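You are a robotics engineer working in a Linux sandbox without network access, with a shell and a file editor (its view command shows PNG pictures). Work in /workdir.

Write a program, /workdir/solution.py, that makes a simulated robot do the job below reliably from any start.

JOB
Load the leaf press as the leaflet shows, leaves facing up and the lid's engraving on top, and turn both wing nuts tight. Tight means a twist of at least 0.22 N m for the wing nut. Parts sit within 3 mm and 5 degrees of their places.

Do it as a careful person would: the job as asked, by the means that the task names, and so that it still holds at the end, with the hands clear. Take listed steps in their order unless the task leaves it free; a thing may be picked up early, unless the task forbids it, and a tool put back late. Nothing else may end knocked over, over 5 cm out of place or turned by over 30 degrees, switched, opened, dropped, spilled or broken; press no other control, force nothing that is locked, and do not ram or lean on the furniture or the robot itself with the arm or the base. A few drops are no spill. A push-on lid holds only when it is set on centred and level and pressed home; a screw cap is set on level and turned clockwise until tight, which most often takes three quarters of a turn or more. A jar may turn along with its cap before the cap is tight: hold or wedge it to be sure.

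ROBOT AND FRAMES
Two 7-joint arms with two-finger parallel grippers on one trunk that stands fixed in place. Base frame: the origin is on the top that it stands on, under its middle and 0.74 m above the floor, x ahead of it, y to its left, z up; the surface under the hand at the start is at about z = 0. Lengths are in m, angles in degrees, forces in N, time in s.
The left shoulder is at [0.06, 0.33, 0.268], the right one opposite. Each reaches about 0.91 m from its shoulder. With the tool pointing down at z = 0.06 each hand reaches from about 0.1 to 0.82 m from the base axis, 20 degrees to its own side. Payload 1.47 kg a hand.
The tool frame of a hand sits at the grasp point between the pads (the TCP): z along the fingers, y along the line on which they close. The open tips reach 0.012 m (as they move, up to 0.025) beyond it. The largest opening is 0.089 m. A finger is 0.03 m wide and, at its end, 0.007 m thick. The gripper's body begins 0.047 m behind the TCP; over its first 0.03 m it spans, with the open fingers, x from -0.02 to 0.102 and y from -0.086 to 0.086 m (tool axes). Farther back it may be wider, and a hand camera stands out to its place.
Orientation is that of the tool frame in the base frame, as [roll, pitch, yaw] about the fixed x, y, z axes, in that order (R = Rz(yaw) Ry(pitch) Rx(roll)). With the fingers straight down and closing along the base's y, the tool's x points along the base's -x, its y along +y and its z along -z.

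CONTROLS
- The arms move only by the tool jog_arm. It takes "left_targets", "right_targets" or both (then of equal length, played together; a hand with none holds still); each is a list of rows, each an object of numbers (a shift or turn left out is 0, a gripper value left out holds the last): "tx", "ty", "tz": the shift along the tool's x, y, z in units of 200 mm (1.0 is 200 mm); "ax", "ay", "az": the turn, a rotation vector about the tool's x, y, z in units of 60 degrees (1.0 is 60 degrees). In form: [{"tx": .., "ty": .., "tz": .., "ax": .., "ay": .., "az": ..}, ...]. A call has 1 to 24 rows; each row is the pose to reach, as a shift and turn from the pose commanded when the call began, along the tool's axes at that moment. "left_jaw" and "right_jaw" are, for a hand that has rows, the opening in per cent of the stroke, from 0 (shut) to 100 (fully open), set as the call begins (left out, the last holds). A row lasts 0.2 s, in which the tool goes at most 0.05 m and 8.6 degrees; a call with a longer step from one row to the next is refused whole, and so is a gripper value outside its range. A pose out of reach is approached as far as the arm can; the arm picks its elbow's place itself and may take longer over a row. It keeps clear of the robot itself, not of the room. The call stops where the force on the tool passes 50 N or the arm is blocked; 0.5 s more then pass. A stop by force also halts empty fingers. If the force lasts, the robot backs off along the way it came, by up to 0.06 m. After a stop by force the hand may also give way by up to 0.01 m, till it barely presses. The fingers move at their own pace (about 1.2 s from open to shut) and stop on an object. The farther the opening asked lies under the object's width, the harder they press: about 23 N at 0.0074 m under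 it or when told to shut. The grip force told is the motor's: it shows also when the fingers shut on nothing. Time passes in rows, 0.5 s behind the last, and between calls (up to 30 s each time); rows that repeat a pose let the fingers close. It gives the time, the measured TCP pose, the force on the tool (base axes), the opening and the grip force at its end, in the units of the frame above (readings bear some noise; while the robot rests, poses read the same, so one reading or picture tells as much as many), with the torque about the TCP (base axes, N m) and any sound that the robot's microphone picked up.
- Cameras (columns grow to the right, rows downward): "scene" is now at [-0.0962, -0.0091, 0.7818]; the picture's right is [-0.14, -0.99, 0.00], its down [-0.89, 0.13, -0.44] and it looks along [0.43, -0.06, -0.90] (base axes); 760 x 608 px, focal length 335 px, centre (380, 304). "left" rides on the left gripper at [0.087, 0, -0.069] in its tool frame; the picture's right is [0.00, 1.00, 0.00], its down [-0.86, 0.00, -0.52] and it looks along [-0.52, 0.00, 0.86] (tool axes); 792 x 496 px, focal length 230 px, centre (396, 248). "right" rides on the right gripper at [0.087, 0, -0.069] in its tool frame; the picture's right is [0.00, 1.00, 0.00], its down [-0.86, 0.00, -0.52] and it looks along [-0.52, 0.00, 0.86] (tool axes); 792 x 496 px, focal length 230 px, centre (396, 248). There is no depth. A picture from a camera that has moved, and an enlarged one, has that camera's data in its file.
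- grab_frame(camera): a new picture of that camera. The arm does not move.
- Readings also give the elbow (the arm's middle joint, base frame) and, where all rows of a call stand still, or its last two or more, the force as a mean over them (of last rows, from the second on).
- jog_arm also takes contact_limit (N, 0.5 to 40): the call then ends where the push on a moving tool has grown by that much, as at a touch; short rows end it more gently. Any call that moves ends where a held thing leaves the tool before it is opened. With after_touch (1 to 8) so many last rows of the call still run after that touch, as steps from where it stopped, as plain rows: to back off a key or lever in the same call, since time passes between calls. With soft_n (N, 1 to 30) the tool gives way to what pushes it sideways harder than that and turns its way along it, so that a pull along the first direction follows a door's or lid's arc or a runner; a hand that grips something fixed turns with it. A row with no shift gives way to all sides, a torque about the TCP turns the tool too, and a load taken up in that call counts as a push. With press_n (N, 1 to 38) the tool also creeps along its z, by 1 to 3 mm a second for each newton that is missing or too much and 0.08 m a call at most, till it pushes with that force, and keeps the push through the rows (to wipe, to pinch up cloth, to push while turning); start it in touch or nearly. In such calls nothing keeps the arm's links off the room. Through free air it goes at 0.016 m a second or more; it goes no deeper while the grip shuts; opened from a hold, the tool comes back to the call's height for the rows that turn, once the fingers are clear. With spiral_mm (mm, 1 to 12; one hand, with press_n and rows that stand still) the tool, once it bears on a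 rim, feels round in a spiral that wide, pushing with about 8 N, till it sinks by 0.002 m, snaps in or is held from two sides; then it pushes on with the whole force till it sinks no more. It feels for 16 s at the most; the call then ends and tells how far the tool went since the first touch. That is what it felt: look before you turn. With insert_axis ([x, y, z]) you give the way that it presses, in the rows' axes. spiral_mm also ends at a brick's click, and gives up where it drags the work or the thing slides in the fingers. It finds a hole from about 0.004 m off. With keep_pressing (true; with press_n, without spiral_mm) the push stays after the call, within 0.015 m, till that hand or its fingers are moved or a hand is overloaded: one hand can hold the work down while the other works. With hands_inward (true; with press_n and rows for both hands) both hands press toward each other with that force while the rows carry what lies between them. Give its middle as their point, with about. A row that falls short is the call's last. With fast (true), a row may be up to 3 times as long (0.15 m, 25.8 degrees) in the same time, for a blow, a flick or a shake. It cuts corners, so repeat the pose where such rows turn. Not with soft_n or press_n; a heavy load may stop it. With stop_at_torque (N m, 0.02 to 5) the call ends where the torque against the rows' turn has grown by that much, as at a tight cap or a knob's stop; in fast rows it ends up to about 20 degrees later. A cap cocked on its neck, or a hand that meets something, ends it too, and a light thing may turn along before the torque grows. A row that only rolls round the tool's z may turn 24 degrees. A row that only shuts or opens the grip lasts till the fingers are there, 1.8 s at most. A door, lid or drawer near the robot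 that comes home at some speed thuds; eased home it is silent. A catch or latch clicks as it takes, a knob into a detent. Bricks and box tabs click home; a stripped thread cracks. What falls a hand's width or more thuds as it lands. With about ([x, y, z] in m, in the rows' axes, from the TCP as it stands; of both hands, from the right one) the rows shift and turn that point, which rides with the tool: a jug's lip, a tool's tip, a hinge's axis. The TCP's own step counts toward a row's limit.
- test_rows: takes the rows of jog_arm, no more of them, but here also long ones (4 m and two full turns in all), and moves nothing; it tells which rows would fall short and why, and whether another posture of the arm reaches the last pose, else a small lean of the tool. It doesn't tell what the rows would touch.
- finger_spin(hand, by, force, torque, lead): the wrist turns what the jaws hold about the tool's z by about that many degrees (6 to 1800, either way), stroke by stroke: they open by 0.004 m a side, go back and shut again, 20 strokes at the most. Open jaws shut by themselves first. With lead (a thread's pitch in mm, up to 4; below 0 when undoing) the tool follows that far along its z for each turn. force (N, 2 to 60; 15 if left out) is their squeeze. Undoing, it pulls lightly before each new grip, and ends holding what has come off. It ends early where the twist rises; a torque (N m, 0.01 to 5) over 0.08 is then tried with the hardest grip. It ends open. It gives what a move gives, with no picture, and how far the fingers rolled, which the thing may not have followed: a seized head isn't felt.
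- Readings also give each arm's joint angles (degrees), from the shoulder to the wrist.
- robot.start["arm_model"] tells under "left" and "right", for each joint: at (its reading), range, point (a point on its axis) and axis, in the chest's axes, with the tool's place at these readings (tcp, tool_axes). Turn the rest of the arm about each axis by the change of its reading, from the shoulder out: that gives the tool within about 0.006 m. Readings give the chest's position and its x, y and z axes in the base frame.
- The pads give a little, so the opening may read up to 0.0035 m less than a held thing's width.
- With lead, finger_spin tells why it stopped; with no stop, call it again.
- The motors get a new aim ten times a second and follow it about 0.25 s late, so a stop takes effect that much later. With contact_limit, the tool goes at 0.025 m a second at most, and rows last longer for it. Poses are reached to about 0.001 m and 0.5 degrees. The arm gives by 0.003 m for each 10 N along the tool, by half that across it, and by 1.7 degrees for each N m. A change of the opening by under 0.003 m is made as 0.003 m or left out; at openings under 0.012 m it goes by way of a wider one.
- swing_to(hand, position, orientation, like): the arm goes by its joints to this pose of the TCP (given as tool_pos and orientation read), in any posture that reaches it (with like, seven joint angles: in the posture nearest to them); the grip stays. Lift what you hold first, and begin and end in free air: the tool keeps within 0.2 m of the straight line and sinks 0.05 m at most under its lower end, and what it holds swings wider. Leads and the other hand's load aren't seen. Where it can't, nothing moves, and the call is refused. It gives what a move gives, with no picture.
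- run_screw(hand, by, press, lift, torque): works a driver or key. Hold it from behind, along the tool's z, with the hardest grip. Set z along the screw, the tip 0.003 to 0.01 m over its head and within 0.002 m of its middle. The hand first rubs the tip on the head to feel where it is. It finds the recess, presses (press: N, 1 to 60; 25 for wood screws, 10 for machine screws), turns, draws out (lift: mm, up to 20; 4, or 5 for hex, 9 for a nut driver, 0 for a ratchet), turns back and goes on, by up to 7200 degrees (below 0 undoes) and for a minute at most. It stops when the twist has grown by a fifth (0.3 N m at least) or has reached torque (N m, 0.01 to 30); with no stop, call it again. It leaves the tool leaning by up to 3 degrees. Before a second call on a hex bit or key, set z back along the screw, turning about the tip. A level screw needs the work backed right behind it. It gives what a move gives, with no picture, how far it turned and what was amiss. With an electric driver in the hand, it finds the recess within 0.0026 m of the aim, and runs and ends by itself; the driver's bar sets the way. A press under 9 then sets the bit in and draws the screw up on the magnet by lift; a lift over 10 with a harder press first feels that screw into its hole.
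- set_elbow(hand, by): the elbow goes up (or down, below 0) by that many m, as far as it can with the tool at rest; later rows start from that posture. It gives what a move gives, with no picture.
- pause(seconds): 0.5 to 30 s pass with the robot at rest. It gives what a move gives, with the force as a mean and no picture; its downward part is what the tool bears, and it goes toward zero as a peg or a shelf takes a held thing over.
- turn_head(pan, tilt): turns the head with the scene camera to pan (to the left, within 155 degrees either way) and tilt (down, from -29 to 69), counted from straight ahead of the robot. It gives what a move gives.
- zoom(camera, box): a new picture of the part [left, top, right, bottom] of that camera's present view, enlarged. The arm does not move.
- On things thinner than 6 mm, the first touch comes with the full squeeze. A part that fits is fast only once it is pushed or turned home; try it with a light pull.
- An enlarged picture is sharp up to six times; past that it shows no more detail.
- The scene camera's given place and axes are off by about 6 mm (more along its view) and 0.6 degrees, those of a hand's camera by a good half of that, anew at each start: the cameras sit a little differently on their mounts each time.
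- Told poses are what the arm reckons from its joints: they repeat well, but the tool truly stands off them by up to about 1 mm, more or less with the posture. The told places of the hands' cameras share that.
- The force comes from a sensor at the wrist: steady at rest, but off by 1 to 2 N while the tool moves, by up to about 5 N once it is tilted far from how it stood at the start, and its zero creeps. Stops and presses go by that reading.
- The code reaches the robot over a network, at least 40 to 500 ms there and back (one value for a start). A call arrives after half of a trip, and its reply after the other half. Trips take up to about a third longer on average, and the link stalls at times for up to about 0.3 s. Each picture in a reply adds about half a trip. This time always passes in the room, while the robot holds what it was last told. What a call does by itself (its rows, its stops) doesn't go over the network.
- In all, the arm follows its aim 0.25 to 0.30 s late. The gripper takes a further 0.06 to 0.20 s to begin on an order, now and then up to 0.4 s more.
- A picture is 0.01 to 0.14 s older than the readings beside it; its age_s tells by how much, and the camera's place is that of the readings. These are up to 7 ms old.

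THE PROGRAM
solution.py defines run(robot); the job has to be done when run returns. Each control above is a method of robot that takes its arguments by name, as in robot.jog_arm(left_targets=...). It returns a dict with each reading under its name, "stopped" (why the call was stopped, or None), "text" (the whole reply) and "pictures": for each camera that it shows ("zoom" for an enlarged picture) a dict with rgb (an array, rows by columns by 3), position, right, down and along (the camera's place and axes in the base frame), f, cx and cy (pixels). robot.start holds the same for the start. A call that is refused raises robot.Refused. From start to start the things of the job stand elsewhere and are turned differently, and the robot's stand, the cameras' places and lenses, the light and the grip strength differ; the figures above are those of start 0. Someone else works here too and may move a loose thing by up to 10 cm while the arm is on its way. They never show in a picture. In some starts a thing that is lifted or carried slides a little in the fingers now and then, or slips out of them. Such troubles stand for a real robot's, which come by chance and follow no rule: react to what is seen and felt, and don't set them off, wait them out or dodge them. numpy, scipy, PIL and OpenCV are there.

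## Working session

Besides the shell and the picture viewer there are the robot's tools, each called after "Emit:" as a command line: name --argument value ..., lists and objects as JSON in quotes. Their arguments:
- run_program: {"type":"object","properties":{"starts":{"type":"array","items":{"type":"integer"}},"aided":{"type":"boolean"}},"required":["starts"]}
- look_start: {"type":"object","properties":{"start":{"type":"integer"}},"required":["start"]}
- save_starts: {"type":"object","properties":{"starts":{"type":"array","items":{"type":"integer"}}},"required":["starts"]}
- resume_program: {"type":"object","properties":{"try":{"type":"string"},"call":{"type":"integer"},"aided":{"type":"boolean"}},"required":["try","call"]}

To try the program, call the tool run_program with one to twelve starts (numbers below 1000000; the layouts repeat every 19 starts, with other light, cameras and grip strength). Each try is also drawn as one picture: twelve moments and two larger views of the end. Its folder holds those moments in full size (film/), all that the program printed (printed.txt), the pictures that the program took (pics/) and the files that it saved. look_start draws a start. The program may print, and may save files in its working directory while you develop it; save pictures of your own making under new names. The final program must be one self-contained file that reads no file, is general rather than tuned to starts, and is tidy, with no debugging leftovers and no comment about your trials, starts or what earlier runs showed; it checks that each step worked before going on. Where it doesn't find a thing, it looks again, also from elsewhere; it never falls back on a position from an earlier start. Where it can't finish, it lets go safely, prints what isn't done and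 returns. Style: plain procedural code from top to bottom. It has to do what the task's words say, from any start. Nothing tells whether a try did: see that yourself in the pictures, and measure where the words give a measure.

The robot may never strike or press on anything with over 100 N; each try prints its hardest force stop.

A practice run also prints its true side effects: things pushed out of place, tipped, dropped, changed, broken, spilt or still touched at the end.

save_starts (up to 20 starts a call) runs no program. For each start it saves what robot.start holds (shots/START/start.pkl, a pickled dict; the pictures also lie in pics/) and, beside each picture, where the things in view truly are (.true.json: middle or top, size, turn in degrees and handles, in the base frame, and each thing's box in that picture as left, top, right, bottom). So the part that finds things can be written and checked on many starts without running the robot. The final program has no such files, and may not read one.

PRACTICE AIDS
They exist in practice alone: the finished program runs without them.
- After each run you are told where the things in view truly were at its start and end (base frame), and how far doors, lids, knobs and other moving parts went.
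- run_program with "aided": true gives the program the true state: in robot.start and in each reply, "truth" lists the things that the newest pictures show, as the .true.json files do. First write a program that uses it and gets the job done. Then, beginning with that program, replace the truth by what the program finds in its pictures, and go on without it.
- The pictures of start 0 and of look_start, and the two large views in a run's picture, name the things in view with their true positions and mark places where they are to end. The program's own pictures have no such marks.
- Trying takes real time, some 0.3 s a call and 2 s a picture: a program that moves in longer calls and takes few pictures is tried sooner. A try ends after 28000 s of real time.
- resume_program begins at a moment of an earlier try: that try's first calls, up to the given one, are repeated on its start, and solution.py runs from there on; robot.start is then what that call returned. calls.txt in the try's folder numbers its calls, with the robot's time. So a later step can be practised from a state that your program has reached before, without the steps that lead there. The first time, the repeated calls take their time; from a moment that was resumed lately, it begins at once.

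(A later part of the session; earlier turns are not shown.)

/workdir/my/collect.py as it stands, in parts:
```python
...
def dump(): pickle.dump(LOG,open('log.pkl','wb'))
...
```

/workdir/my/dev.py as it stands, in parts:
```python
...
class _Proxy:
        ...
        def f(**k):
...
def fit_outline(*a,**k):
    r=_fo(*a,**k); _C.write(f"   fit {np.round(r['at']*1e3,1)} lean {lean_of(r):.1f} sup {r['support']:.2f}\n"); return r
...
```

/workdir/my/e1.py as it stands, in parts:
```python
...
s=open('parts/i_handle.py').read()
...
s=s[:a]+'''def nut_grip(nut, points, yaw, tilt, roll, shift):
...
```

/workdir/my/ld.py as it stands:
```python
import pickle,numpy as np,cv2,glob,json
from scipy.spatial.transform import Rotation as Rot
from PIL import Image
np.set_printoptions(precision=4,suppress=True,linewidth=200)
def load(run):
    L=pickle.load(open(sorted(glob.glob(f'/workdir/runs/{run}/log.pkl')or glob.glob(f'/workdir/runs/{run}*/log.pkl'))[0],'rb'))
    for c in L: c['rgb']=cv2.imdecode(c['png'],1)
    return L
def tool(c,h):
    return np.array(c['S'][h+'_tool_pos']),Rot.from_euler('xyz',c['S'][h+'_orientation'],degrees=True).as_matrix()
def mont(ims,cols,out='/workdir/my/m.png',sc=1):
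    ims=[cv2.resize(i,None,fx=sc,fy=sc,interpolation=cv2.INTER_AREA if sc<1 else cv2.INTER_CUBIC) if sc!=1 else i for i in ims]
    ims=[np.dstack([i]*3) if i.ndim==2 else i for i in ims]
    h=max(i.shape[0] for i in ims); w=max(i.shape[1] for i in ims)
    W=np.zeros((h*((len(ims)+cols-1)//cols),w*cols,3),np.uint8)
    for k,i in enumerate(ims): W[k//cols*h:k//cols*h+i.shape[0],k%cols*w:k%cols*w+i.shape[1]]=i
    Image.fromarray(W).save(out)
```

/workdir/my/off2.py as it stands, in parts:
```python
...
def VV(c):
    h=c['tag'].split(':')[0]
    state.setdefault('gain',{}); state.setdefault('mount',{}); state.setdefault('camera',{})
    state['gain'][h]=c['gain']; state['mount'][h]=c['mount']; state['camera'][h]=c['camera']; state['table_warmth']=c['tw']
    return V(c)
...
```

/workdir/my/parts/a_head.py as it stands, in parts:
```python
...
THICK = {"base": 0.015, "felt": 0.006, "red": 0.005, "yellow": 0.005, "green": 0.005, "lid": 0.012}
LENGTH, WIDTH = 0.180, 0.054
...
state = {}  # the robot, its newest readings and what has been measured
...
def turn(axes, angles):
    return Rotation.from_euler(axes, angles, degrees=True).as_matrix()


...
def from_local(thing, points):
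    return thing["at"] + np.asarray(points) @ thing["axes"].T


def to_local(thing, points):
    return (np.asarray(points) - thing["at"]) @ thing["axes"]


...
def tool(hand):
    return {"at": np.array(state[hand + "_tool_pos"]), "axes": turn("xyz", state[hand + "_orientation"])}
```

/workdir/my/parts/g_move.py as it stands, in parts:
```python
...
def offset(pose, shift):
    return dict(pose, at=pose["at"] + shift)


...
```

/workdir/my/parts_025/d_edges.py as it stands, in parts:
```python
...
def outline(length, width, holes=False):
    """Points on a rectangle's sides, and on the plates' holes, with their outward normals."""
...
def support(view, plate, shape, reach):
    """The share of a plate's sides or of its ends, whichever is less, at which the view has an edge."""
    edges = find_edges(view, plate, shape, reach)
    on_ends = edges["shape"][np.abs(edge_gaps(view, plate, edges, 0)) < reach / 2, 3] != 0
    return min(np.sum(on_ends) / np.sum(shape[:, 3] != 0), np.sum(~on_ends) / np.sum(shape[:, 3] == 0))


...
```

```bash
cd /workdir/my; cat parts/c_plates.py parts/d_edges.py; cat dev.py; cat off2.py fn.sh mkres.py sub.py build.sh
```

```text
# ---------------------------------------------------------------- the board and the plates: base, layers and lid

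def ramp(value, low, high):
    return np.nan_to_num(np.clip((value - low) / (high - low), 0, 1))


def colour_masks(picture):
    """Soft masks of the colours that matter. The table, paler than the press, counts half as wood."""
    log = np.log(picture + 5)
    red, green, blue = np.moveaxis(log, -1, 0)
    masks = {"plain": ramp(np.ptp(log, axis=-1), 0.22, 0.12) * ramp(picture.max(-1), 45, 70),
             "teal": ramp(green - red, 0.1, 0.2) * ramp(blue - green, 0.3, 0.2) * ramp(blue - green, -0.2, -0.1),
             "red": ramp(red - green, 0.45, 0.6),
             "yellow": ramp(green - blue, 0.5, 0.7) * ramp(red - green, 0.0, 0.08),
             "green": ramp(green - blue, 0.15, 0.3) * ramp(green - red, 0.05, 0.15)}
    leaves = np.maximum.reduce([masks["red"], masks["yellow"], masks["green"]])
    masks["paper"] = np.maximum(masks["plain"], cv2.dilate(leaves, np.ones((3, 3))))
    warm = (ramp(red - blue, 0.1, 0.2) + ramp(red - blue - state["table_warmth"], 0.05, 0.13)) / 2
    masks["wood"] = warm * (1 - leaves)
    return masks


def find_plates(views, centre, half):
    """The plates that lie about a centre, at about its height; of each kind the best match comes first."""
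    step = 0.002
    points = grid(centre, half, step)
    picture = top_view(views, points)
    masks = dict(colour_masks(picture), light=np.nan_to_num(np.log(picture[..., 0] + 5)))
    shape, size = picture.shape[:2], int(np.hypot(*picture.shape[:2]))
    kinds = {"red": 0.22, "yellow": 0.22, "green": 0.22, "felt": 0.3, "lid": 0.2, "base": 0.17}
    best = {kind: np.zeros((2, *shape)) for kind in kinds}
    for yaw in range(0, 180, 3):
        warp = cv2.getRotationMatrix2D((shape[1] // 2, shape[0] // 2), -yaw, 1)
        warp[:, 2] += size // 2 - np.array(shape[::-1]) // 2
        turned = {name: cv2.warpAffine(mask.astype(np.float32), warp, (size, size)) for name, mask in masks.items()}

        def means(name, box, offsets, axis=0):
            mean = cv2.blur(turned[name], (round(box[1] / step) | 1, round(box[0] / step) | 1))
            return [np.roll(mean, round(offset / step), axis) for offset in offsets]

        def leaves(name):
            return means(name, (0.014, 0.014), (-0.026, 0.026))

        def filled(name):
            inside = means(name, (0.032, 0.048), (-0.07, -0.035, 0, 0.035, 0.07))
            outside = means(name, (0.006, 0.05), (-0.098, 0.098)) + means(name, (0.17, 0.006), (-0.034, 0.034), 1)
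            return np.min(inside, 0) - 0.5 * np.max(outside, 0) - 0.5 * np.mean(outside, 0)

        paper, wood = filled("paper"), filled("wood")
        face = np.min(means("light", (0.01, 0.04), (-0.056, 0.056)), 0)
        engraved = ramp(face - np.max(leaves("light"), 0), 0.1, 0.45)
        scores = {kind: paper * np.min(leaves(kind), 0) for kind in ("red", "yellow", "green")}
        scores.update(felt=paper * np.min(leaves("plain"), 0) * (face < np.log(185)),
                      lid=wood * engraved, base=wood * (1 - engraved))
        for kind, score in scores.items():
            score = cv2.warpAffine(score.astype(np.float32), warp, shape[::-1], flags=cv2.WARP_INVERSE_MAP | cv2.INTER_LINEAR)
            best[kind][1][score > best[kind][0]] = yaw
            best[kind][0] = np.maximum(best[kind][0], score)
    plates = []
    for kind, floor in kinds.items():
        score, yaw = best[kind]
        for index in peaks(gaussian_filter(score, 0.8), 21, floor, 4):
            if not any(np.all(np.abs(to_local(other, points[index])[:2]) < (0.1, 0.02)) for other in plates):
                plates.append({"kind": kind, "at": points[index], "axes": turn("z", yaw[index]), "score": score[index]})
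    return plates


def find_board(views):
    """The teal board, or None. What lies on it counts as board."""
    points = grid(np.array([0.3, -0.17, BOARD_TOP]), (0.26, 0.55), 0.002)
    teal = cv2.morphologyEx((colour_masks(top_view(views, points))["teal"] > 0.5).astype(np.uint8), cv2.MORPH_OPEN, np.ones((5, 5)))
    count, labels, stats, _ = cv2.connectedComponentsWithStats(teal)
    if count < 2:
        return None
    spots = points[labels == 1 + stats[1:, cv2.CC_STAT_AREA].argmax()]
    middle, size, yaw = cv2.minAreaRect(spots[:, :2].astype(np.float32))
    if abs(max(size) - BOARD_LENGTH) > 0.04 or abs(min(size) - BOARD_WIDTH) > 0.025:
        return None
    board = {"at": np.array([*middle, BOARD_TOP]), "axes": turn("z", wrap(yaw, 90))}
    return fit_level(views[:1], board, outline(BOARD_WIDTH, BOARD_LENGTH), (0.006, 0.004))


def balance_colours(view):
    """Takes the brightest patches on the table for white paper, and notes how warm the table then looks."""
    picture = top_view([view], grid(np.array([0.3, -0.17, RISER_TOP]), (0.17, 0.5), 0.004)).reshape(-1, 3)
    picture = picture[np.isfinite(picture).all(1)]
    low, high = np.percentile(picture[:, 2], [94, 98])
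    gain = 230 / np.median(picture[(picture[:, 2] >= low) & (picture[:, 2] <= high)], 0)
    state["gain"][view["hand"]] *= gain
    view["rgb"] *= gain
    warmth = np.log((picture[:, 0] * gain[0] + 5) / (picture[:, 2] * gain[2] + 5))
    state["table_warmth"] = np.median(warmth[warmth > 0.15])


# ---------------------------------------------------------------- fitting outlines to edges

def outline(length, width, holes=False):
    """Points on a rectangle's sides, and on the plates' holes, with their outward normals."""
    rows = []
    for side in (1, -1):
        rows += [(x, side * width / 2, 0, 0, side, 0) for x in np.linspace(0.01 - length / 2, length / 2 - 0.01, 41)]
        rows += [(side * length / 2, y, 0, side, 0, 0) for y in np.linspace(0.009 - width / 2, width / 2 - 0.009, 15)]
        for angle in np.radians(range(0, 360, 20)) if holes else ():
            x, y = np.cos(angle), np.sin(angle)
            rows.append((side * BOLT_SPACING / 2 + 0.00375 * x, 0.00375 * y, 0, -x, -y, 0))
    return np.array(rows, float)


def find_edges(view, thing, shape, reach, mount=None, past_fingers=False):
    """Searches across each outline point for the place where the colour changes most."""
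    points, normals = from_local(thing, shape[:, :3]), shape[:, 3:] @ thing["axes"].T
    tangents = np.cross(thing["axes"][:, 2], normals)
    offsets = np.linspace(-1.6 * reach, 1.6 * reach, 65)
    lines = points[:, None] + offsets[:, None] * normals[:, None]
    colours = np.mean([sample(view, project(view, lines + shift * tangents[:, None], mount), past_fingers)
                       for shift in (-0.0006, 0, 0.0006)], 0)
    pixels, along, across = (project(view, points + 1e-4 * way, mount) for way in (0, tangents, normals))
    direction = (along - pixels)[:, ::-1] * [1, -1]
    direction /= np.linalg.norm(direction, axis=1, keepdims=True) + 1e-9
    scale = np.sum((across - pixels) * direction, 1) * 1e4
    spread = np.clip(max(0.0003, 0.7 / np.median(np.abs(scale))) / (offsets[1] - offsets[0]), 1.5, 6)
    change = np.linalg.norm(gaussian_filter1d(colours, spread, 1, order=1), axis=2)[:, 11:-11] * spread * 2.5
    good = np.isfinite(change).all(1)
    change = np.nan_to_num(change)
    best = change.argmax(1)
    good &= (best > 0) & (best < change.shape[1] - 1) & (change.max(1) > 12)
    before, peak, after = (change[good, best[good] + shift] for shift in (-1, 0, 1))
    found = offsets[11] + (best[good] + (after - before) / (4 * peak - 2 * before - 2 * after + 1e-9)) * (offsets[1] - offsets[0])
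    side_shows = np.sum((camera(view, mount)["at"] - points) * normals, 1)[good] > 0
    return {"shape": shape[good], "weight": np.where(side_shows, 0.35, 1.0), "scale": scale[good], "direction": direction[good],
            "pixels": project(view, points[good] + found[:, None] * normals[good], mount)}


def edge_gaps(view, thing, edges, bloom, mount=None):
    """How far, in metres, the outline lies outside the edges found. Bright things look wider by bloom."""
    pixels = project(view, from_local(thing, edges["shape"][:, :3]), mount)
    return np.sum((pixels - edges["pixels"]) * edges["direction"], 1) / edges["scale"] + bloom


def tempered(gaps, tolerance):
    return np.sign(gaps) * np.sqrt(np.log1p((gaps / tolerance) ** 2))


def fit_outline(views, thing, shape, reaches, leeway, past_fingers=False):
    """Moves a thing, within about its leeway in six coordinates, till its outline lies on the edges in the views."""
    leeway, step = np.r_[leeway, 0.0002], np.zeros(7)
    for reach in reaches:
        found = [find_edges(view, shifted(thing, step * leeway), shape, reach, None, past_fingers) for view in views]

        def gaps(step):
            moved = shifted(thing, step * leeway)
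            return np.concatenate([edge_gaps(view, moved, edges, step[6] * leeway[6]) for view, edges in zip(views, found)])

        weight = np.concatenate([edges["weight"] for edges in found])
        step = least_squares(lambda step: np.r_[weight * tempered(gaps(step), reach / 8), step], step, diff_step=None).x
    return dict(shifted(thing, step * leeway), support=np.sum(np.abs(gaps(step)) < reach / 3) / len(shape) / len(views))


def fit_level(views, thing, shape, reaches):
    return fit_outline(views, thing, shape, reaches, (0.01, 0.01, 1e-7, 1e-7, 1e-7, 0.1))


def support(view, plate, shape, reach):
    """The share of a plate's sides or of its ends, whichever is less, at which the view has an edge."""
    edges = find_edges(view, plate, shape, reach)
    on_ends = edges["shape"][np.abs(edge_gaps(view, plate, edges, 0)) < reach / 2, 3] != 0
    return min(np.sum(on_ends) / np.sum(shape[:, 3] != 0), np.sum(~on_ends) / np.sum(shape[:, 3] == 0))


def calibrate(views, plates):
    """Finds how a hand's camera truly sits on its mount from several views of plates at known heights."""
    hand, shape = views[0]["hand"], outline(LENGTH, WIDTH)
    leeway = np.r_[[0.008] * 3, [0.01] * 3, 0.0003, np.tile([0.02, 0.02, 0.1], len(plates))]
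    step = np.zeros(len(leeway))

    def unpack(step):
        values = step * leeway
        moved = [shifted(plate, np.array([x, y, 0, 0, 0, yaw])) for plate, (x, y, yaw) in zip(plates, values[7:].reshape(-1, 3))]
        return values[:6], values[6], moved

    stages = [(count, reach) for count in range(1, len(views) + 1) for reach in (0.014 if count < 4 else 0.008, 0.005)]
    for count, reach in stages + [(len(views), 0.003), (len(views), 0.002)]:
        mount, _, moved = unpack(step)
        found = [(view, index, find_edges(view, plate, shape, reach, mount)) for view in views[:count] for index, plate in enumerate(moved)]
        weight = np.concatenate([edges["weight"] for _, _, edges in found])

        def gaps(step):
            mount, bloom, moved = unpack(step)
            return np.concatenate([edge_gaps(view, moved[index], edges, bloom, mount) for view, index, edges in found])

        step = least_squares(lambda step: np.r_[weight * tempered(gaps(step), reach / 6), step], step, max_nfev=12).x
    state["mount"][hand] = unpack(step)[0]
    state["dbg"] = unpack(step), np.median(np.abs(gaps(step))), len(weight)
    return np.sum(np.abs(gaps(step)) < 0.0006) / len(shape) / len(plates) / len(views)




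# ======== development wrapper (not part of the program)
import pickle as _pk, time as _t, traceback as _tb
_L=open('trace.txt','w',buffering=1); _P=[]; _TR={}; _D=[0]; _N=[0]; _NOW=[0]
np.set_printoptions(precision=4,suppress=True,linewidth=200)
def _w(*a): _L.write(f"{_N[0]:4d} {_NOW[0]:6.1f} "+'  '*_D[0]+' '.join(map(str,a))+'\n')
_C=open('calls2.txt','w',buffering=1)
class _Proxy:
    def __init__(s,r): s._r=r; s.start=r.start; s.Refused=r.Refused
    def __getattr__(s,n):
        def f(**k):
            _N[0]+=1
            try: r=getattr(s._r,n)(**k)
            except s._r.Refused as e: _w('REFUSED',n,e); raise
            _NOW[0]=r.get('time',_NOW[0])
            h=k.get('hand') or k.get('camera') or ('right' if 'right_targets' in k else 'left')
            if n in('grab_frame','zoom'):
                c=dict(list(r['pictures'].values())[0]); c['png']=cv2.imencode('.jpg',c.pop('rgb'),[1,96])[1]; c['tag']=h+':'+n; c['call']=_N[0]
                c['S']={k:v for k,v in state.items() if k.startswith(('left_','right_'))}; c['truth']=r.get('truth'); c['gain']=state['gain'][h].copy(); c['mount']=state['mount'][h].copy(); c['camera']=state['camera'][h]; c['tw']=state.get('table_warmth'); _P.append(c)
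                if r.get('truth'): _TR['now']=r['truth']
            elif n=='test_rows': _C.write(f"{_N[0]} test {h} {r['text'][:200]}\n")
            else:
                snd=[l for l in r['text'].split('\n') if 'sound' in l or 'heard' in l]
                _C.write(f"{_N[0]} {r['time']} {n} {h} n{len(k.get(h+'_targets',[]))} { {a:b for a,b in k.items() if 'targets' not in a and n=='jog_arm'} } {np.round(np.array(r[h+'_tool_pos'])*1e3,1).tolist()} {r[h+'_orientation']} F{r[h+'_ft_force']} T{r[h+'_wrist_torque'][2]} o{r[h+'_opening']} g{r[h+'_gripper_force']} J{np.round(r[h+'_joint angles']).astype(int).tolist()} {r['stopped'] or ''} {snd or ''}\n")
                if snd: _w('SOUND',snd)
                if r['stopped'] and 'contact_limit' not in k: _w('STOP',r['stopped'])
            return r
        return f
_NM={'base':'press base','nut':'wing nut','washer':'washer','lid':'lid','felt':'felt','red':'red leaf blotter','green':'green leaf blotter','yellow':'yellow leaf blotter'}
def _err(t):
    T=[u for u in _TR.get('now',[]) if _NM[t['kind']] in u['name']]
    s=f"{t['kind']} {np.round(t['at']*1e3,1)} yaw {heading(t['axes'][:,0]):.1f} lean {lean_of(t):.1f}"
    if not T: return s
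    u=min(T,key=lambda u:np.hypot(*(u['centre'][:2]-t['at'][:2])))
    return s+f" | err {np.round((t['at']-u['centre'])[:2]*1e3,1)} yaw {wrap(heading(t['axes'][:,0])-u['yaw'],180):.1f} tilt {u['tilt']} z {u['foot_top_z']}"
def _hook(name,post=None,enter=True):
    f=globals()[name]
    def g(*a,**k):
        short=[x if isinstance(x,(str,int)) else x.get('kind','') if isinstance(x,dict) else '' for x in a]
        if enter: _w('>',name,*[x for x in short if x!=''])
        _D[0]+=enter
        try: r=f(*a,**k)
        except Trouble as e:
            if not getattr(e,'told',0): _w('!!',name,e); e.told=1
            raise
        finally: _D[0]-=enter
        if post: 
            x=post(r,*a)
            if x: _w('=',name,x)
        return r
    globals()[name]=g
for _n in 'prepare load_layer load_washer load_nut move_plate move_nut start_nut run_down recover fetch_nut take_nut_on_bolt'.split(): _hook(_n)
for _n in 'stand_up tip_over pick_upright tighten'.split(): _hook(_n,lambda r,*a:str(r))
_hook('run_down',lambda r,*a:str(state['nuts_on']),False)
_hook('in_place',lambda r,v,p,*a:p['kind']+' '+str(r) if not r else '',False)
_hook('first_in_reach',lambda r,h,o,*a:f"{h} none of {len(o)}" if r is None else f"{h} cost {r.get('cost',0):.1f} crowd {crowding(r['poses'][-1]):.1f} of {len(o)}" if len(o)>100 else '',False)
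_hook('find_wings',lambda r,*a:str(r),False)
_hook('fit_plate',lambda r,*a:f"merit {state['dbg']:.2f}" if state['dbg']<1.4 else '',False)
_hook('examine',lambda r,t,h='?':h[0]+' '+_err(t),False)
_hook('calibrate',lambda r,*a:f"q {r:.2f} {np.round(state['mount'][a[0][0]['hand']][:3]*1e3,1)} mad {state['dbg'][1]*1e3:.2f}",False)
_hook('find_bolt',lambda r,v,near,*h:f"{None if r is None else np.round((r-near)[:2]*1e3,2)} s {state['dbg']:.2f}",False)
_hook('fit_nut',lambda r,*a:f"score {r['score']:.0f} "+_err(r),False)
#_hook('find_leaflet',lambda r,*a:f"{r['at']} {heading(r['axes'][:,0]):.1f} board {state['board']['at']} {heading(state['board']['axes'][:,0]):.1f}",False)
_hook('sightings',lambda r,v,k:k+' '+' '.join(f"{np.round(t['at']*1e3).astype(int).tolist()}:{t['score']:.2f}" for t in r[:5]),False)
_hook('measure_held_plate',lambda r,*a:f"{np.round(state['held']['at']*1e3,2)} {np.round(Rotation.from_matrix(state['held']['axes']@turn('y',180)).as_euler('xyz',degrees=True),2)}",False)
_hook('pick',lambda r,h,t,g:f"{h[0]} {t['kind']} {np.round(state['held']['at']*1e3,1)} yaw {yaw_of(tool(h)):.0f} lean {180-lean_of(tool(h)):.0f} o {state[h+'_opening']} g {state[h+'_gripper_force']}",False)
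_hook('slip_over_bolts',lambda r,h,p:f"at {np.round((held_thing()['at']-p['at'])*1e3,1)}",False)
_hook('low_carry',lambda r,*a:f"{r:.3f}",False)
_hook('washer_in_view',lambda r,h,p:f"{None if r is None else np.round((r['at']-p)*1e3,1)}",False)
_fo=fit_outline
def fit_outline(*a,**k):
    r=_fo(*a,**k); _C.write(f"   fit {np.round(r['at']*1e3,1)} lean {lean_of(r):.1f} sup {r['support']:.2f}\n"); return r
_persist=persist
def persist(step,*a):
    _pk.dump({k:v for k,v in state.items() if k not in('robot','pictures','dbg')},open(f'state_{_N[0]}.pkl','wb'))
    return _persist(step,*a)
_T0=_t.time(); _CAP=[8,6000]; _TRB=[0]
class _Stop(Exception): pass
_recover=recover
def recover():
    _TRB[0]+=1
    if _TRB[0]>_CAP[0] or _t.time()-_T0>_CAP[1]: raise _Stop()
    return _recover()
_run=run
def run(robot):
    t0=_t.time()
    try: (globals().get('_main') or _run)(_Proxy(robot))
    except _Stop: _w('DEV CAP'); print('DEV CAP')
    except BaseException: _w(_tb.format_exc()); raise
    finally: _w('END real',round(_t.time()-t0),'cpu',round(_t.process_time())); _pk.dump(_P,open('log.pkl','wb'))
from off import *
def VV(c):
    h=c['tag'].split(':')[0]
    state.setdefault('gain',{}); state.setdefault('mount',{}); state.setdefault('camera',{})
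    state['gain'][h]=c['gain']; state['mount'][h]=c['mount']; state['camera'][h]=c['camera']; state['table_warmth']=c['tw']
    return V(c)
def at_call(L,n): return [c for c in L if c['call']==n][0]
c () 
{ 
    awk -v a=$2 -v b=$3 '{n=$1+0; if ($1=="fit") {if(on) print} else {on=(n>=a&&n<=b); if(on&&$2!="test"&&$3!="pause") print}}' $1/calls2.txt | sed "s/jog_arm //; s/stopped in row/SIR/; s/(right hand): //; s/(left hand): //; s/the force on the tool changed.*/force/; s/'contact_limit'/cl/; s/\(_jaw': [0-9]*\)\.[0-9]*/\1/; s/, /,/g" | cut -c1-175
}
t () 
{ 
    cut -c1-${4:-150} ${R:-021}_start$1/trace.txt | awk -v a=$2 -v b=$3 '$1>=a&&$1<=b' | grep -v "> recover" | sed 's/  */ /g'
}
import sys,base64,zlib
run,call,steps=sys.argv[1],int(sys.argv[2]),sys.argv[3]
b=base64.b64encode(zlib.compress(open(f'/workdir/runs/{run}/state_{call}.pkl','rb').read())).decode()
open('res.py','w').write(f'''
def _main(robot):
    import base64,zlib
    state.update(_pk.loads(zlib.decompress(base64.b64decode("{b}"))))
    state.update(robot.start,robot=robot); _N[0]={call}; state['nuts_on']=dict(state['nuts_on'] or {{}})
    try:
        for step,arg in [{steps}]: persist(step,arg)
        print("DONE")
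    except Trouble as t: print("Stopped",t)
    recover(); park("left"); park("right")
''')
def sub(p,a,b):
    p='/workdir/my/parts/'+p; s=open(p).read(); assert s.count(a)==1,(p,a,s.count(a)); open(p,'w').write(s.replace(a,b))
#!/bin/bash
cd /workdir/my; cat parts/*.py > ../solution.py
for f in "$@"; do cat $f >> ../solution.py; done
python -m pyflakes ../solution.py 2>/dev/null; python -c "import ast;ast.parse(open('/workdir/solution.py').read())"; wc -l ../solution.py
```

```bash
cd /workdir/runs; . ../my/fn.sh; R=027; t 31 0 9999 | tail -22; n=$(tail -1 027_start31/trace.txt | awk '{print $1}'); c 027_start31 $((n-22)) $n; grep -h "swing_to" 027_start*/calls2.txt | sed 's/.*swing_to \(left\|right\).*J\(\[.*\]\).*/\1 \2/' | sort | uniq -c | sort -rn | head -40
```

```text
 507 781.6 = fit_nut score 70 nut [ 346.4 -104. 72.5] yaw 43.3 lean 0.0 | err [ 0.4 -0. ] yaw 0.3 tilt 0 z [0.063, 0.082]
 507 781.6 = examine l nut [ 346.4 -104. 72.5] yaw 43.3 lean 0.0 | err [ 0.4 -0. ] yaw 0.3 tilt 0 z [0.063, 0.082]
 507 781.6 > pick_upright left nut
 515 795.5 = pick_upright True
 515 795.5 > start_nut left 0
 520 802.6 = find_bolt [-0.24 0. ] s 0.87
 532 823.9 > run_down left 0
 607 978.9 STOP stopped in row 9 (left hand): the torque grew by the amount asked; the commanded pose is now the measured one
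 607 978.9 > tighten left
 612 984.5 = tighten True
 614 987.3 = run_down {0: np.float64(2206.302094377556)}
 614 987.3 > load_nut 1
 619 991.1 = find_bolt [-0.96 -0.24] s 0.34
 619 991.1 = examine l base [367.8 -97.8 24. ] yaw 83.6 lean 0.0 | err [0.8 0.2] yaw -0.4 tilt 0 z [0.009, 0.073]
 619 991.1 > fetch_nut left
 632 1004.2 = fit_nut score 166 nut [ 140.2 -160.8 6.6] yaw -36.1 lean 90.0 | err [ 1.2 -0.8] yaw -1.1 tilt 90 z [0.0, 0.014]
 632 1004.2 = examine l nut [ 140.2 -160.8 6.6] yaw -36.1 lean 90.0 | err [ 1.2 -0.8] yaw -1.1 tilt 90 z [0.0, 0.014]
 632 1004.2 > tip_over left nut
 639 1023.2 !! tip_over the left arm fell short
 642 1026.3 !! recover the left arm fell short
 645 1029.0 !! recover the left arm fell short
 645 1029.0 END real 1595 cpu 31
625 998.7 left n6 {} [158.1,-147.2,188.0] [-180.0,-0.3,-60.2] F[-0.1,0.0,-0.8] T0.01 o0.046 g0.1 J[40,7,40,117,-5,57,22]  
630 1002.7 left n6 {} [189.6,-53.2,188.3] [-180.0,0.2,-59.8] F[0.0,-0.2,-0.8] T0.01 o0.046 g0.0 J[36,-12,34,134,8,56,5]  
634 1012.3 left n23 {'left_jaw': 22} [129.9,-173.9,130.1] [179.6,0.0,53.8] F[0.0,-0.1,-0.7] T0.01 o0.02 g0.1 J[135,24,-58,116,25,53,118]  
635 1016.5 left n3 {cl: 6} [131.1,-174.2,43.2] [-179.8,0.1,53.8] F[-0.2,-0.1,-0.6] T0.01 o0.02 g0.0 J[126,33,-47,118,36,44,111]  
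636 1017.6 left n2 {cl: 3} [130.2,-174.3,37.8] [-179.9,0.2,53.9] F[0.3,0.0,-0.8] T0.01 o0.02 g0.0 J[127,35,-47,117,37,44,110]  
637 1021.0 left n13 {cl: 3} [125.3,-180.9,29.3] [-179.9,0.2,53.8] F[0.1,-0.5,0.1] T0.01 o0.02 g0.1 J[126,36,-46,116,38,44,110]  
638 1022.3 left n5 {} [125.7,-180.6,118.1] [-179.9,0.2,53.8] F[-0.1,-0.5,-0.6] T0.01 o0.02 g0.2 J[132,26,-54,115,27,53,118]  
639 1023.2 left n3 {} [125.3,-180.8,117.7] [-179.9,0.2,53.8] F[-0.2,-0.4,-0.6] T0.01 o0.02 g0.1 J[132,26,-54,114,27,53,118]  
640 1024.5 left n1 {'left_jaw': 33} [125.3,-180.8,117.7] [-179.9,0.2,53.8] F[-0.1,-0.4,-0.7] T0.01 o0.03 g0.0 J[132,26,-54,114,27,53,118]  
641 1025.4 left n3 {} [125.3,-180.8,117.7] [-179.9,0.2,53.8] F[-0.2,-0.3,-0.6] T0.01 o0.03 g0.0 J[132,26,-54,114,27,53,118]  
642 1026.3 left n3 {} [125.3,-180.8,117.7] [-179.9,0.2,53.8] F[-0.2,-0.3,-0.6] T0.01 o0.03 g0.0 J[132,26,-54,114,27,53,118]  
643 1027.2 left n1 {'left_jaw': 33} [125.3,-180.8,117.7] [-179.9,0.2,53.8] F[-0.4,-0.1,-0.8] T0.01 o0.03 g0.0 J[132,26,-54,114,27,53,118]  
644 1028.1 left n3 {} [125.3,-180.8,117.7] [-179.9,0.2,53.8] F[0.1,-0.2,-0.6] T0.01 o0.03 g0.0 J[132,26,-54,114,27,53,118]  
645 1029.0 left n3 {} [125.3,-180.8,117.7] [-179.9,0.2,53.8] F[-0.2,-0.4,-0.7] T0.01 o0.03 g0.0 J[132,26,-54,114,27,53,118]  
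     14 left [-18, -44, -1, 135, -1, 89, -109]
     13 left [-19, -44, -1, 135, -1, 89, -109]
     12 left [-19, -44, -1, 135, -1, 89, -110]
     12 left [-18, -44, -2, 135, -1, 89, -109]
      6 right [-56, 2, -11, 103, 0, 75, -157]
      6 left [-18, -44, -1, 135, -1, 89, -110]
      5 left [-19, -43, -1, 135, -1, 89, -110]
      3 right [-63, 2, -4, 103, 0, 75, -157]
      3 right [-61, 2, -6, 103, 0, 76, -157]
      3 right [-61, 2, -6, 103, 0, 75, -157]
      3 right [-60, 2, -7, 103, 0, 75, -157]
      3 right [-58, 2, -9, 103, 0, 75, -157]
      3 right [-53, 2, -14, 103, 0, 75, -157]
      3 right [-46, 2, -21, 103, 1, 75, -158]
      3 left [-18, -44, -2, 135, -1, 89, -110]
      3 left [-18, -43, -1, 135, -1, 89, -109]
      2 right [-69, 2, 2, 103, 0, 75, -157]
      2 right [-59, 2, -8, 103, 0, 75, -157]
      2 right [-57, 2, -10, 103, 0, 75, -158]
      2 right [-52, 2, -16, 103, 1, 75, -158]
      2 right [-51, 2, -16, 103, 0, 75, -157]
      2 right [-44, 2, -24, 103, 1, 75, -158]
      1 right [-67, 2, 0, 103, 0, 75, -157]
      1 right [-64, 2, -3, 103, 0, 75, -157]
      1 right [-63, 2, -5, 103, 0, 75, -157]
      1 right [-62, 2, -5, 103, 0, 75, -157]
      1 right [-61, 2, -7, 103, 0, 75, -157]
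      1 right [-60, 2, -8, 103, 0, 76, -157]
      1 right [-60, 2, -8, 103, 0, 75, -157]
      1 right [-59, 2, -8, 103, 0, 75, -158]
      1 right [-58, 2, -10, 103, 0, 75, -157]
      1 right [-57, 2, -11, 103, 0, 75, -158]
      1 right [-57, 2, -10, 103, 0, 76, -157]
      1 right [-56, 2, -12, 103, 1, 75, -158]
      1 right [-56, 2, -12, 103, 0, 75, -157]
      1 right [-54, 2, -14, 103, 0, 75, -157]
      1 right [-54, 2, -13, 103, 1, 75, -158]
      1 right [-54, 2, -13, 103, 0, 75, -158]
      1 right [-54, 2, -13, 103, 0, 75, -157]
      1 right [-52, 2, -16, 103, 0, 75, -158]
```

```bash
cd /workdir/runs; ls -d 02* | tr '\n' ' ' | cut -c1-1500; echo; grep -H "!!" 02[0-7]_start*/trace.txt | grep -E "felt|red|yellow|green|lid|base" | sed 's/trace.txt://; s/  */ /g' | cut -c1-130
```

```text
020_start0 021_start1 021_start11 021_start13 021_start14 021_start15 021_start16 021_start17 021_start18 021_start2 021_start5 021_start8 021_start9 022_start17 023_start17 024_start17 025_start1 025_start12 025_start13 025_start14 025_start15 025_start16 025_start17 025_start18 025_start2 025_start5 025_start8 025_start9 026_start13 027_start21 027_start22 027_start23 027_start25 027_start26 027_start29 027_start31 027_start32 027_start33 027_start35 027_start36 027_start37 

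021_start1/ 280 466.5 !! examine the base isn't where it was
021_start1/ 311 519.9 !! examine the base isn't where it was
021_start1/ 472 760.6 !! slip_over_bolts the felt doesn't go over the bolts
021_start11/ 419 730.1 !! load_washer the left arm was stopped: stopped in row 6 (left hand): the held thing left the tool; the co
021_start13/ 812 1147.8 !! move_nut the right arm was stopped: stopped in row 21 (right hand): the held thing left the tool; the c
021_start16/ 751 1243.5 !! examine the base isn't where it was
021_start18/ 447 579.3 !! load_layer the right arm was stopped: stopped in row 6 (right hand): the held thing left the tool; the c
021_start18/ 533 721.3 !! load_layer the right arm was stopped: stopped in row 12 (right hand): the held thing left the tool; the 
021_start18/ 565 770.2 !! examine the base isn't where it was
021_start18/ 577 784.1 !! examine the base isn't where it was
021_start18/ 581 787.8 !! examine the base isn't where it was
021_start18/ 598 829.2 !! examine the base isn't where it was
021_start18/ 610 843.1 !! examine the base isn't where it was
021_start18/ 614 846.7 !! examine the base isn't where it was
021_start18/ 639 895.0 !! examine the base isn't where it was
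021_start18/ 643 898.7 !! examine the base isn't where it was
021_start18/ 643 898.7 !! load_layer can't find: base
021_start18/ 655 913.1 !! examine the base isn't where it was
021_start18/ 659 916.9 !! examine the base isn't where it was
021_start18/ 676 958.2 !! examine the base isn't where it was
021_start18/ 688 972.4 !! examine the base isn't where it was
021_start18/ 692 976.0 !! examine the base isn't where it was
021_start18/ 717 1024.2 !! examine the base isn't where it was
021_start18/ 721 1027.8 !! examine the base isn't where it was
021_start18/ 721 1027.8 !! load_layer can't find: base
021_start18/ 733 1042.0 !! examine the base isn't where it was
021_start18/ 737 1045.5 !! examine the base isn't where it was
021_start18/ 754 1086.6 !! examine the base isn't where it was
021_start18/ 766 1100.7 !! examine the base isn't where it was
021_start18/ 770 1104.4 !! examine the base isn't where it was
021_start18/ 795 1152.7 !! examine the base isn't where it was
021_start18/ 799 1156.3 !! examine the base isn't where it was
021_start18/ 799 1156.3 !! load_layer can't find: base
021_start18/ 811 1170.1 !! examine the base isn't where it was
021_start18/ 815 1173.6 !! examine the base isn't where it was
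021_start18/ 832 1214.7 !! examine the base isn't where it was
021_start18/ 844 1228.7 !! examine the base isn't where it was
021_start18/ 848 1232.3 !! examine the base isn't where it was
021_start18/ 873 1279.3 !! examine the base isn't where it was
021_start18/ 877 1282.8 !! examine the base isn't where it was
021_start18/ 877 1282.8 !! load_layer can't find: base
021_start2/ 155 244.4 !! pick the felt has moved
021_start2/ 365 550.7 !! load_layer the left arm was stopped: stopped in row 5 (left hand): the held thing left the tool; the comm
025_start18/ 140 245.8 !! move_plate the right arm was stopped: stopped in row 4 (right hand): the held thing left the tool; the c
027_start21/ 159 280.4 !! load_layer the left arm was stopped: stopped in row 2 (left hand): the held thing left the tool; the com
027_start21/ 201 347.0 !! measure_held_plate the felt doesn't sit in the fingers as it should
027_start21/ 571 938.9 !! move_nut the right arm was stopped: stopped in row 6 (right hand): the held thing left the tool; the com
027_start22/ 267 435.2 !! load_layer the right arm was stopped: stopped in row 3 (right hand): the held thing left the tool; the c
027_start26/ 151 286.6 !! pick the felt has moved
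027_start26/ 591 1065.4 !! slip_over_bolts the lid doesn't go over the bolts
027_start26/ 926 1734.8 !! stand_up the left arm was stopped: stopped in row 13 (left hand): the held thing left the tool; the com
027_start29/ 309 441.8 !! slip_over_bolts the felt doesn't go over the bolts
027_start29/ 339 483.7 !! pick the felt has moved
027_start32/ 315 498.2 !! load_layer the left arm was stopped: stopped in row 5 (left hand): the held thing left the tool; the com
027_start33/ 132 184.6 !! load_layer the left arm was stopped: stopped in row 5 (left hand): the held thing left the tool; the com
027_start33/ 150 215.3 !! load_layer neither hand can get at the felt
027_start33/ 157 232.9 !! load_layer neither hand can get at the felt
027_start33/ 163 245.4 !! load_layer neither hand can get at the felt
027_start33/ 169 258.0 !! load_layer neither hand can get at the felt
027_start33/ 175 270.7 !! load_layer neither hand can get at the felt
027_start33/ 181 283.6 !! load_layer neither hand can get at the felt
027_start33/ 187 296.4 !! load_layer neither hand can get at the felt
027_start35/ 533 815.3 !! stand_up the left arm was stopped: stopped in row 5 (left hand): the held thing left the tool; the comma
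027_start36/ 165 296.2 !! load_layer the right arm was stopped: stopped in row 24 (right hand): the held thing left the tool; the 
027_start36/ 187 333.1 !! move_plate neither hand can get at the red
027_start36/ 194 348.8 !! move_plate neither hand can get at the red
027_start36/ 201 364.4 !! examine the red isn't where it was
027_start36/ 220 397.2 !! move_plate neither hand can get at the red
027_start36/ 231 421.1 !! move_plate neither hand can get at the red
027_start36/ 238 436.1 !! move_plate neither hand can get at the red
027_start36/ 245 451.2 !! move_plate neither hand can get at the red
```

```bash
cd /workdir/my; cat off.py | head -40; python - <<'E'
import pickle
L=pickle.load(open('/workdir/runs/027_start36/log.pkl','rb'))
for u in L[-1]['truth'][:4]: print(u)
E
```

```text
import sys,glob,time
from ld import *
src=''.join(open(f).read() for f in sorted(glob.glob('/workdir/my/parts/*.py')))
exec(compile(src,'sol','exec'))
def setup(L):
    state.update(gain={h:np.ones(3) for h in SIDE},camera={h:np.array([.0868,0,-.0695]) for h in SIDE},mount={h:np.zeros(6) for h in SIDE})
    for h in SIDE:
        cs=[c for c in L if c['tag']==h+':survey']
        if cs: balance_colours(V(cs[0]))
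def V(c):
    state.update({k:v for k,v in c['S'].items()}); v=make_view(c['tag'].split(':')[0],c); v['tag']=c['tag']; v['S']=c['S']; return v
def u8(p): return np.clip(np.nan_to_num(p),0,255).astype('u1')
import pickle
def cal(s):
    L=load(f'013_start{s}'); setup(L); M=pickle.load(open('/workdir/my/mounts.pkl','rb'))
    for h in SIDE: state['mount'][h]=M[s,h]
    return L
def nutsets(s):
    L=cal(s); T=[t for t in L[0]['all'] if t['name']=='wing nut']
    vs=[V(c) for c in L if c['tag'].endswith('z:nut')]
    for k in(0,3):
        g=vs[k:k+3]
        yield g,min(T,key=lambda t:np.linalg.norm(project(g[0],np.array(t['centre']))-[396,248]))
{'name': 'press base', 'centre': [0.368, -0.281, 0.041], 'size': [0.18, 0.054, 0.064], 'yaw': -90.0, 'tilt': 0, 'foot_top_z': [0.009, 0.073]}
{'name': 'felt pad', 'centre': [0.443, -0.07, 0.024], 'size': [0.18, 0.054, 0.006], 'yaw': -89.0, 'tilt': 0, 'foot_top_z': [0.021, 0.027]}
{'name': 'red leaf blotter', 'centre': [0.331, -0.322, 0.026], 'size': [0.18, 0.054, 0.005], 'yaw': 90.0, 'tilt': 35, 'foot_top_z': [0.009, 0.044]}
{'name': 'yellow leaf blotter', 'centre': [0.247, -0.072, 0.024], 'size': [0.18, 0.054, 0.005], 'yaw': -89.0, 'tilt': 0, 'foot_top_z': [0.021, 0.026]}
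```

```bash
cd /workdir/my; cat t32.py | head -30; cd ../runs; . ../my/fn.sh; R=027; t 29 270 310 | head -30; t 26 560 595 | head -30; cat ../my/parts/f_round.py | head -32
```

```text
from off2 import *
L=load('027_start29')
for c in L:
    if 176<=c['call']<=310 and c['truth']:
        state.update(c['S']); T=tool('left')
        f=[t for t in c['truth'] if 'felt' in t['name'] and t['centre'][2]>0.05]; b=[t for t in c['truth'] if 'base' in t['name']]
        if f: print(c['call'],np.round(to_local(T,f[0]['centre'])*1e3,1),f[0]['centre'],f[0]['tilt'],b and (b[0]['centre'],b[0]['yaw']))
 273 392.6 = measure_held_plate [15.33 0.33 26.86] [ 0.58 -25.53 -0.25]
 281 403.2 = measure_held_plate [17.02 0.28 27.76] [ 0.99 -25.67 -0.42]
 291 417.2 = measure_held_plate [17.8 0.27 28.18] [ 0.53 -25.56 -0.27]
 301 431.2 = measure_held_plate [15.69 0.25 27.15] [ 0.68 -25.76 -0.37]
 308 440.4 = measure_held_plate [17.5 0.29 27.98] [ 0.73 -26.18 -0.38]
 309 441.8 !! slip_over_bolts the felt doesn't go over the bolts
 562 1013.1 = measure_held_plate [ 0.13 0.26 16.47] [ 0.43 -1.12 0.07]
 572 1031.0 = measure_held_plate [ 0.11 0.32 16.44] [ 0.55 -1.15 0.04]
 582 1049.2 = measure_held_plate [ 0.02 0.2 16.36] [ 0.72 -1.16 0.13]
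 590 1063.1 = measure_held_plate [ 0.1 0.16 16.39] [ 0.58 -1.14 0.09]
 591 1065.4 !! slip_over_bolts the lid doesn't go over the bolts
# ---------------------------------------------------------------- bolts and washers

def ring_means(picture, step, inner, outer, offset=(0, 0), sectors=1):
    """For each place, the picture's means over the sectors of a ring round it."""
    count = int((outer + np.abs(offset).max()) / step) + 2
    x, y = (np.mgrid[-count:count + 1, -count:count + 1] * step - np.reshape(offset, (2, 1, 1)))
    radius, sector = np.hypot(x, y), np.floor(np.arctan2(y, x) / 2 / np.pi * sectors) % sectors
    ring = ramp(radius, inner - step / 2, inner + step / 2) * ramp(radius, outer + step / 2, outer - step / 2)
    kernels = [ring * (sector == index) for index in range(sectors)]
    return np.array([cv2.filter2D(picture, -1, (kernel / kernel.sum()).astype(np.float32)) for kernel in kernels])


def find_bolt(view, near, half, least):
    """A bolt's flat tip near a place, at that height: an even disc that stands out from the chamfer all round, the more so the farther off it is."""
    step = 0.00012
    points = grid(near, half + 0.004, step)
    light = np.nan_to_num(np.log(top_view([view], points).mean(2) + 20), nan=4.5).astype(np.float32)
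    inside = ring_means(light, step, 0.0012, 0.0019, sectors=12)
    outside = ring_means(light, step, 0.0021, 0.0026, sectors=12)
    middle = ring_means(light, step, -1, 0.0011)
    uneven = np.concatenate([inside, middle]).std(0)
    distance = np.linalg.norm(points - near, axis=2)
    score = np.sqrt(np.abs(inside - outside) + 0.005).mean(0) ** 2 - uneven - np.minimum(35 * distance, 0.14) - (distance > half)
    index = np.unravel_index(score.argmax(), score.shape)
    state["dbg"] = score[index]
    return points[index] if score[index] > least else None


def find_washers(views, centre, half):
    """The washers that lie about a centre, at about its height, best first."""
    step = 0.001 if np.max(half) > 0.05 else 0.0003
    points = grid(centre, half, step)
```

```bash
cd /workdir/my; cat > t40.py <<'E'
from off2 import *
import re,sys
def cases(run):
    L={c['call']:c for c in load(run)}; prior=None
    for l in open(f'/workdir/runs/{run}/trace.txt'):
        m=re.match(r'\s*(\d+).*= pick (\w) (\w+) \[(.*)\] yaw (\S+) lean (\S+)',l)
        if m:
            kind=m[3]; prior=(np.array(m[4].split(),float)/1e3,turn('y',-float(m[6]))); first=True; hand={'l':'left','r':'right'}[m[2]]; continue
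        m=re.match(r'\s*(\d+).*(=|!!) measure_held_plate (.*)',l)
        if m and int(m[1]) in L:
            yield L[int(m[1])],hand,kind,prior,first
            first=False
            if m[2]=='=':
                a,b=re.findall(r'\[(.*?)\]',m[3]); prior=(np.array(a.split(),float)/1e3,turn('xyz',np.array(b.split(),float)))
NM={'lid':'lid','felt':'felt','red':'red','green':'green','yellow':'yellow'}
def new(view,plate,shape,hand):
    T=tool(hand); lee=(0.006, 0.006, 0.002, 0.05, 0.05, 0.05)
    fits=[fit_outline([view],plate,shape,(0.0016,0.0008),lee)]
    fits+=[fit_outline([view],offset(plate,T['axes']@[x,0,z]),shape,(0.005,0.003,0.0015,0.0008),lee) for x in (0,-0.006,0.006) for z in (0,0.005)]
    return fits
out=[]
for run in sys.argv[1:]:
    for c,hand,kind,prior,first in cases(run):
        v=VV(c); T=tool(hand)
        plate={'kind':kind,'at':from_local(T,prior[0]),'axes':T['axes']@prior[1]@turn('y',180)}
        tr=min([t for t in c['truth'] if kind in t['name']],key=lambda t:np.linalg.norm(t['centre']-plate['at']),default=None)
        if tr is None: continue
        shape=outline(LENGTH,WIDTH,first)
        if kind=='felt': shape[:,1]*=(state[hand+'_opening']+0.0005)/WIDTH
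        shape=shape[to_local(T,from_local(plate,shape[:,:3]))[:,0]>0.025]
        old=fit_outline([v],plate,shape,(0.007,0.004,0.002,0.0008),(0.006, 0.006, 0.002, 0.05, 0.05, 0.05))
        fits=new(v,plate,shape,hand)
        e=lambda f:(f['at']-THICK[kind]/2*f['axes'][:,2]-tr['centre'])@T['axes']*1e3
        R=[(e(f),support(v,f,shape,0.0008),f['support'],np.linalg.norm(f['at']-plate['at'])*1e3) for f in [old]+fits]
        out.append((run,c['call'],kind,first,e(plate),R))
pickle.dump(out,open('t40_%s.pkl'%sys.argv[1],'wb'))
E
(python t40.py 027_start{21,22,23,25,26,31} &  python t40.py 027_start{29,32,33,35,36,37}; wait); cat > t41.py <<'E'
import pickle,numpy as np
np.set_printoptions(precision=1,suppress=True)
O=pickle.load(open('t40_027_start21.pkl','rb'))+pickle.load(open('t40_027_start29.pkl','rb'))
print(len(O)); n=0
for run,call,kind,first,ep,R in O:
    best=max(R[1:],key=lambda r:r[1]+r[2]-0.02*r[3])
    bad=lambda r:abs(r[0][0])>1.5 or abs(r[0][2])>2 or r[1]<0.35
    if (bad(R[0]) or bad(best) or np.abs(ep).max()>2.5) and abs(ep[0])<12:
        print(run[-2:],call,kind,first,'prior',ep,'old',R[0][0],round(R[0][1],2),'new',best[0],round(best[1],2),round(best[2],2))
E
python t41.py
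```

```text
183
21 201 felt True prior [ 1.6 -0.3 -2.9] old [10.1 -0.2  5.2] 0.33 new [ 0.3 -0.3  1. ] 1.0 1.0
26 177 felt True prior [ 0.9 -0.6  0.8] old [ 0.6 -0.6  2.2] 0.52 new [-4.3 -2.3  5.8] 0.65 0.64
26 181 felt False prior [ 1.3 -0.4  1.8] old [ 2.5 -0.4  2.2] 0.6 new [-0.4 -0.5  1. ] 1.0 1.0
26 189 felt False prior [ 2.2 -0.6  2.1] old [ 2.5 -0.6  2.2] 0.53 new [-0.7 -0.6  1. ] 1.0 1.0
26 199 felt False prior [ 2.9 -0.3  2.1] old [ 4.8 -0.2  3.2] 0.53 new [-0.  -0.3  0.9] 1.0 1.0
26 206 felt False prior [ 4.7 -0.   3.3] old [5.  0.  3.6] 0.47 new [-0.6  0.   1.8] 1.0 1.0
26 214 felt False prior [ 5.1 -0.   3.7] old [ 5.1 -0.1  3.6] 0.53 new [-0.6 -0.1  1.7] 1.0 1.0
26 220 felt False prior [ 4.1 -0.4  4.1] old [ 3.  -0.4  3.3] 0.47 new [-1.6 -0.4  2.2] 1.0 1.0
26 225 felt False prior [ 4.1 -0.6  2.9] old [ 3.8 -0.5  2.8] 0.53 new [-0.4 -0.6  1.9] 1.0 1.0
26 235 felt False prior [3.3 0.4 2.5] old [4.6 0.4 3.3] 0.53 new [-0.7  0.4  0.8] 1.0 1.0
26 243 felt False prior [ 3.8 -0.   4.1] old [ 4.5 -0.   4.4] 0.53 new [-1.4 -0.   1.5] 1.0 1.0
26 249 felt False prior [ 4.7 -0.5  4.6] old [ 2.9 -0.5  3.2] 0.53 new [-1.  -0.4  1.5] 1.0 1.0
26 256 felt False prior [3.3 0.1 2.5] old [4.1 0.2 3. ] 0.53 new [-0.7  0.2  0.7] 1.0 1.0
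26 261 felt False prior [3.8 0.2 2.9] old [2.2 0.1 1.9] 0.47 new [2.  0.  2.6] 0.47 0.81
26 268 felt False prior [ 2.4 -0.2  2.6] old [ 3.8 -0.1  3.6] 0.53 new [-0.7 -0.1  1.2] 1.0 1.0
26 463 lid True prior [ 0.  -0.3 -9.3] old [-0.4 -0.1 -0.7] 1.0 new [-0.4 -0.1 -0.7] 1.0 1.0
31 357 lid True prior [ 0.3 -0.4 -4.1] old [ 0.5 -0.7 -0.6] 1.0 new [ 0.5 -0.7 -0.6] 1.0 1.0
29 180 felt True prior [1.2 0.3 0. ] old [7.1 0.7 2.5] 0.36 new [-0.2  0.7  1.2] 1.0 1.0
29 186 felt False prior [7.5 0.7 3. ] old [11.   0.8  5.1] 0.8 new [0.5 0.9 1.2] 1.0 1.0
29 194 felt False prior [10.1  0.4  5.8] old [11.8  0.2  6.6] 0.8 new [7.4 0.3 6.1] 0.94 0.94
29 361 felt True prior [ 3.5  0.  -1.2] old [5.4 0.4 4.4] 0.42 new [-0.1  0.5  1.8] 0.97 0.95
29 368 felt False prior [5.4 0.4 3.6] old [4.6 0.3 4. ] 0.87 new [-0.3  0.4  1.8] 1.0 1.0
29 374 felt False prior [4.6 0.4 5.1] old [3.8 0.4 4.5] 0.8 new [0.1 0.5 2.9] 1.0 1.0
29 384 felt False prior [ 3.7 -0.3  3.5] old [ 3.8 -0.4  3.5] 0.87 new [-0.4 -0.4  2. ] 1.0 1.0
29 392 felt False prior [4.3 0.  3.7] old [3.3 0.1 3.1] 0.93 new [0.3 0.1 1.9] 1.0 1.0
29 399 felt False prior [2.7 0.5 3.2] old [2.4 0.6 2.7] 0.8 new [2.4 0.6 2.7] 0.87 0.95
29 409 felt False prior [2.4 0.9 3. ] old [1.5 0.9 2.3] 0.93 new [1.5 0.9 2.3] 0.93 0.98
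29 419 felt False prior [1.3 0.  3.7] old [ 2.7 -0.1  3.7] 0.8 new [ 0.5 -0.   2.2] 1.0 1.0
29 542 green True prior [-0.2 -0.5 -4.4] old [-0.6 -0.9  0. ] 0.94 new [-0.6 -0.9  0. ] 0.94 0.97
35 172 felt False prior [ 1.3 -0.3  0.9] old [ 4.6 -0.2  2.3] 0.93 new [ 0.2 -0.2  0.4] 1.0 1.0
37 182 felt True prior [-0.2 -0.5 -0.1] old [ 6.  -0.4  3.9] 0.42 new [ 0.1 -0.4  1.1] 1.0 1.0
37 190 felt False prior [4.8 0.2 4.3] old [-0.8  0.2  1.6] 1.0 new [-1.1  0.2  2.8] 1.0 1.0
37 210 felt False prior [-0.3  0.1  1.9] old [0.  0.3 1.3] 1.0 new [-0.1  0.3  2.1] 1.0 1.0
37 248 red True prior [ 0.5 -0.1 -2.9] old [ 0.  -0.1  0.2] 1.0 new [ 0.  -0.1  0.2] 1.0 1.0
```

```bash
cd /workdir/my; cat t8.py; python t8.py 027_start26:177 027_start26:261 027_start29:399 027_start29:180
```

```text
from off2 import *
ims=[]
for a in sys.argv[1:]:
    r,n=a.split(':'); L=load(r); c=[c for c in L if c['call']<=int(n)][-1]; ims.append(c['rgb'])
mont(ims,2,sc=0.8)
```

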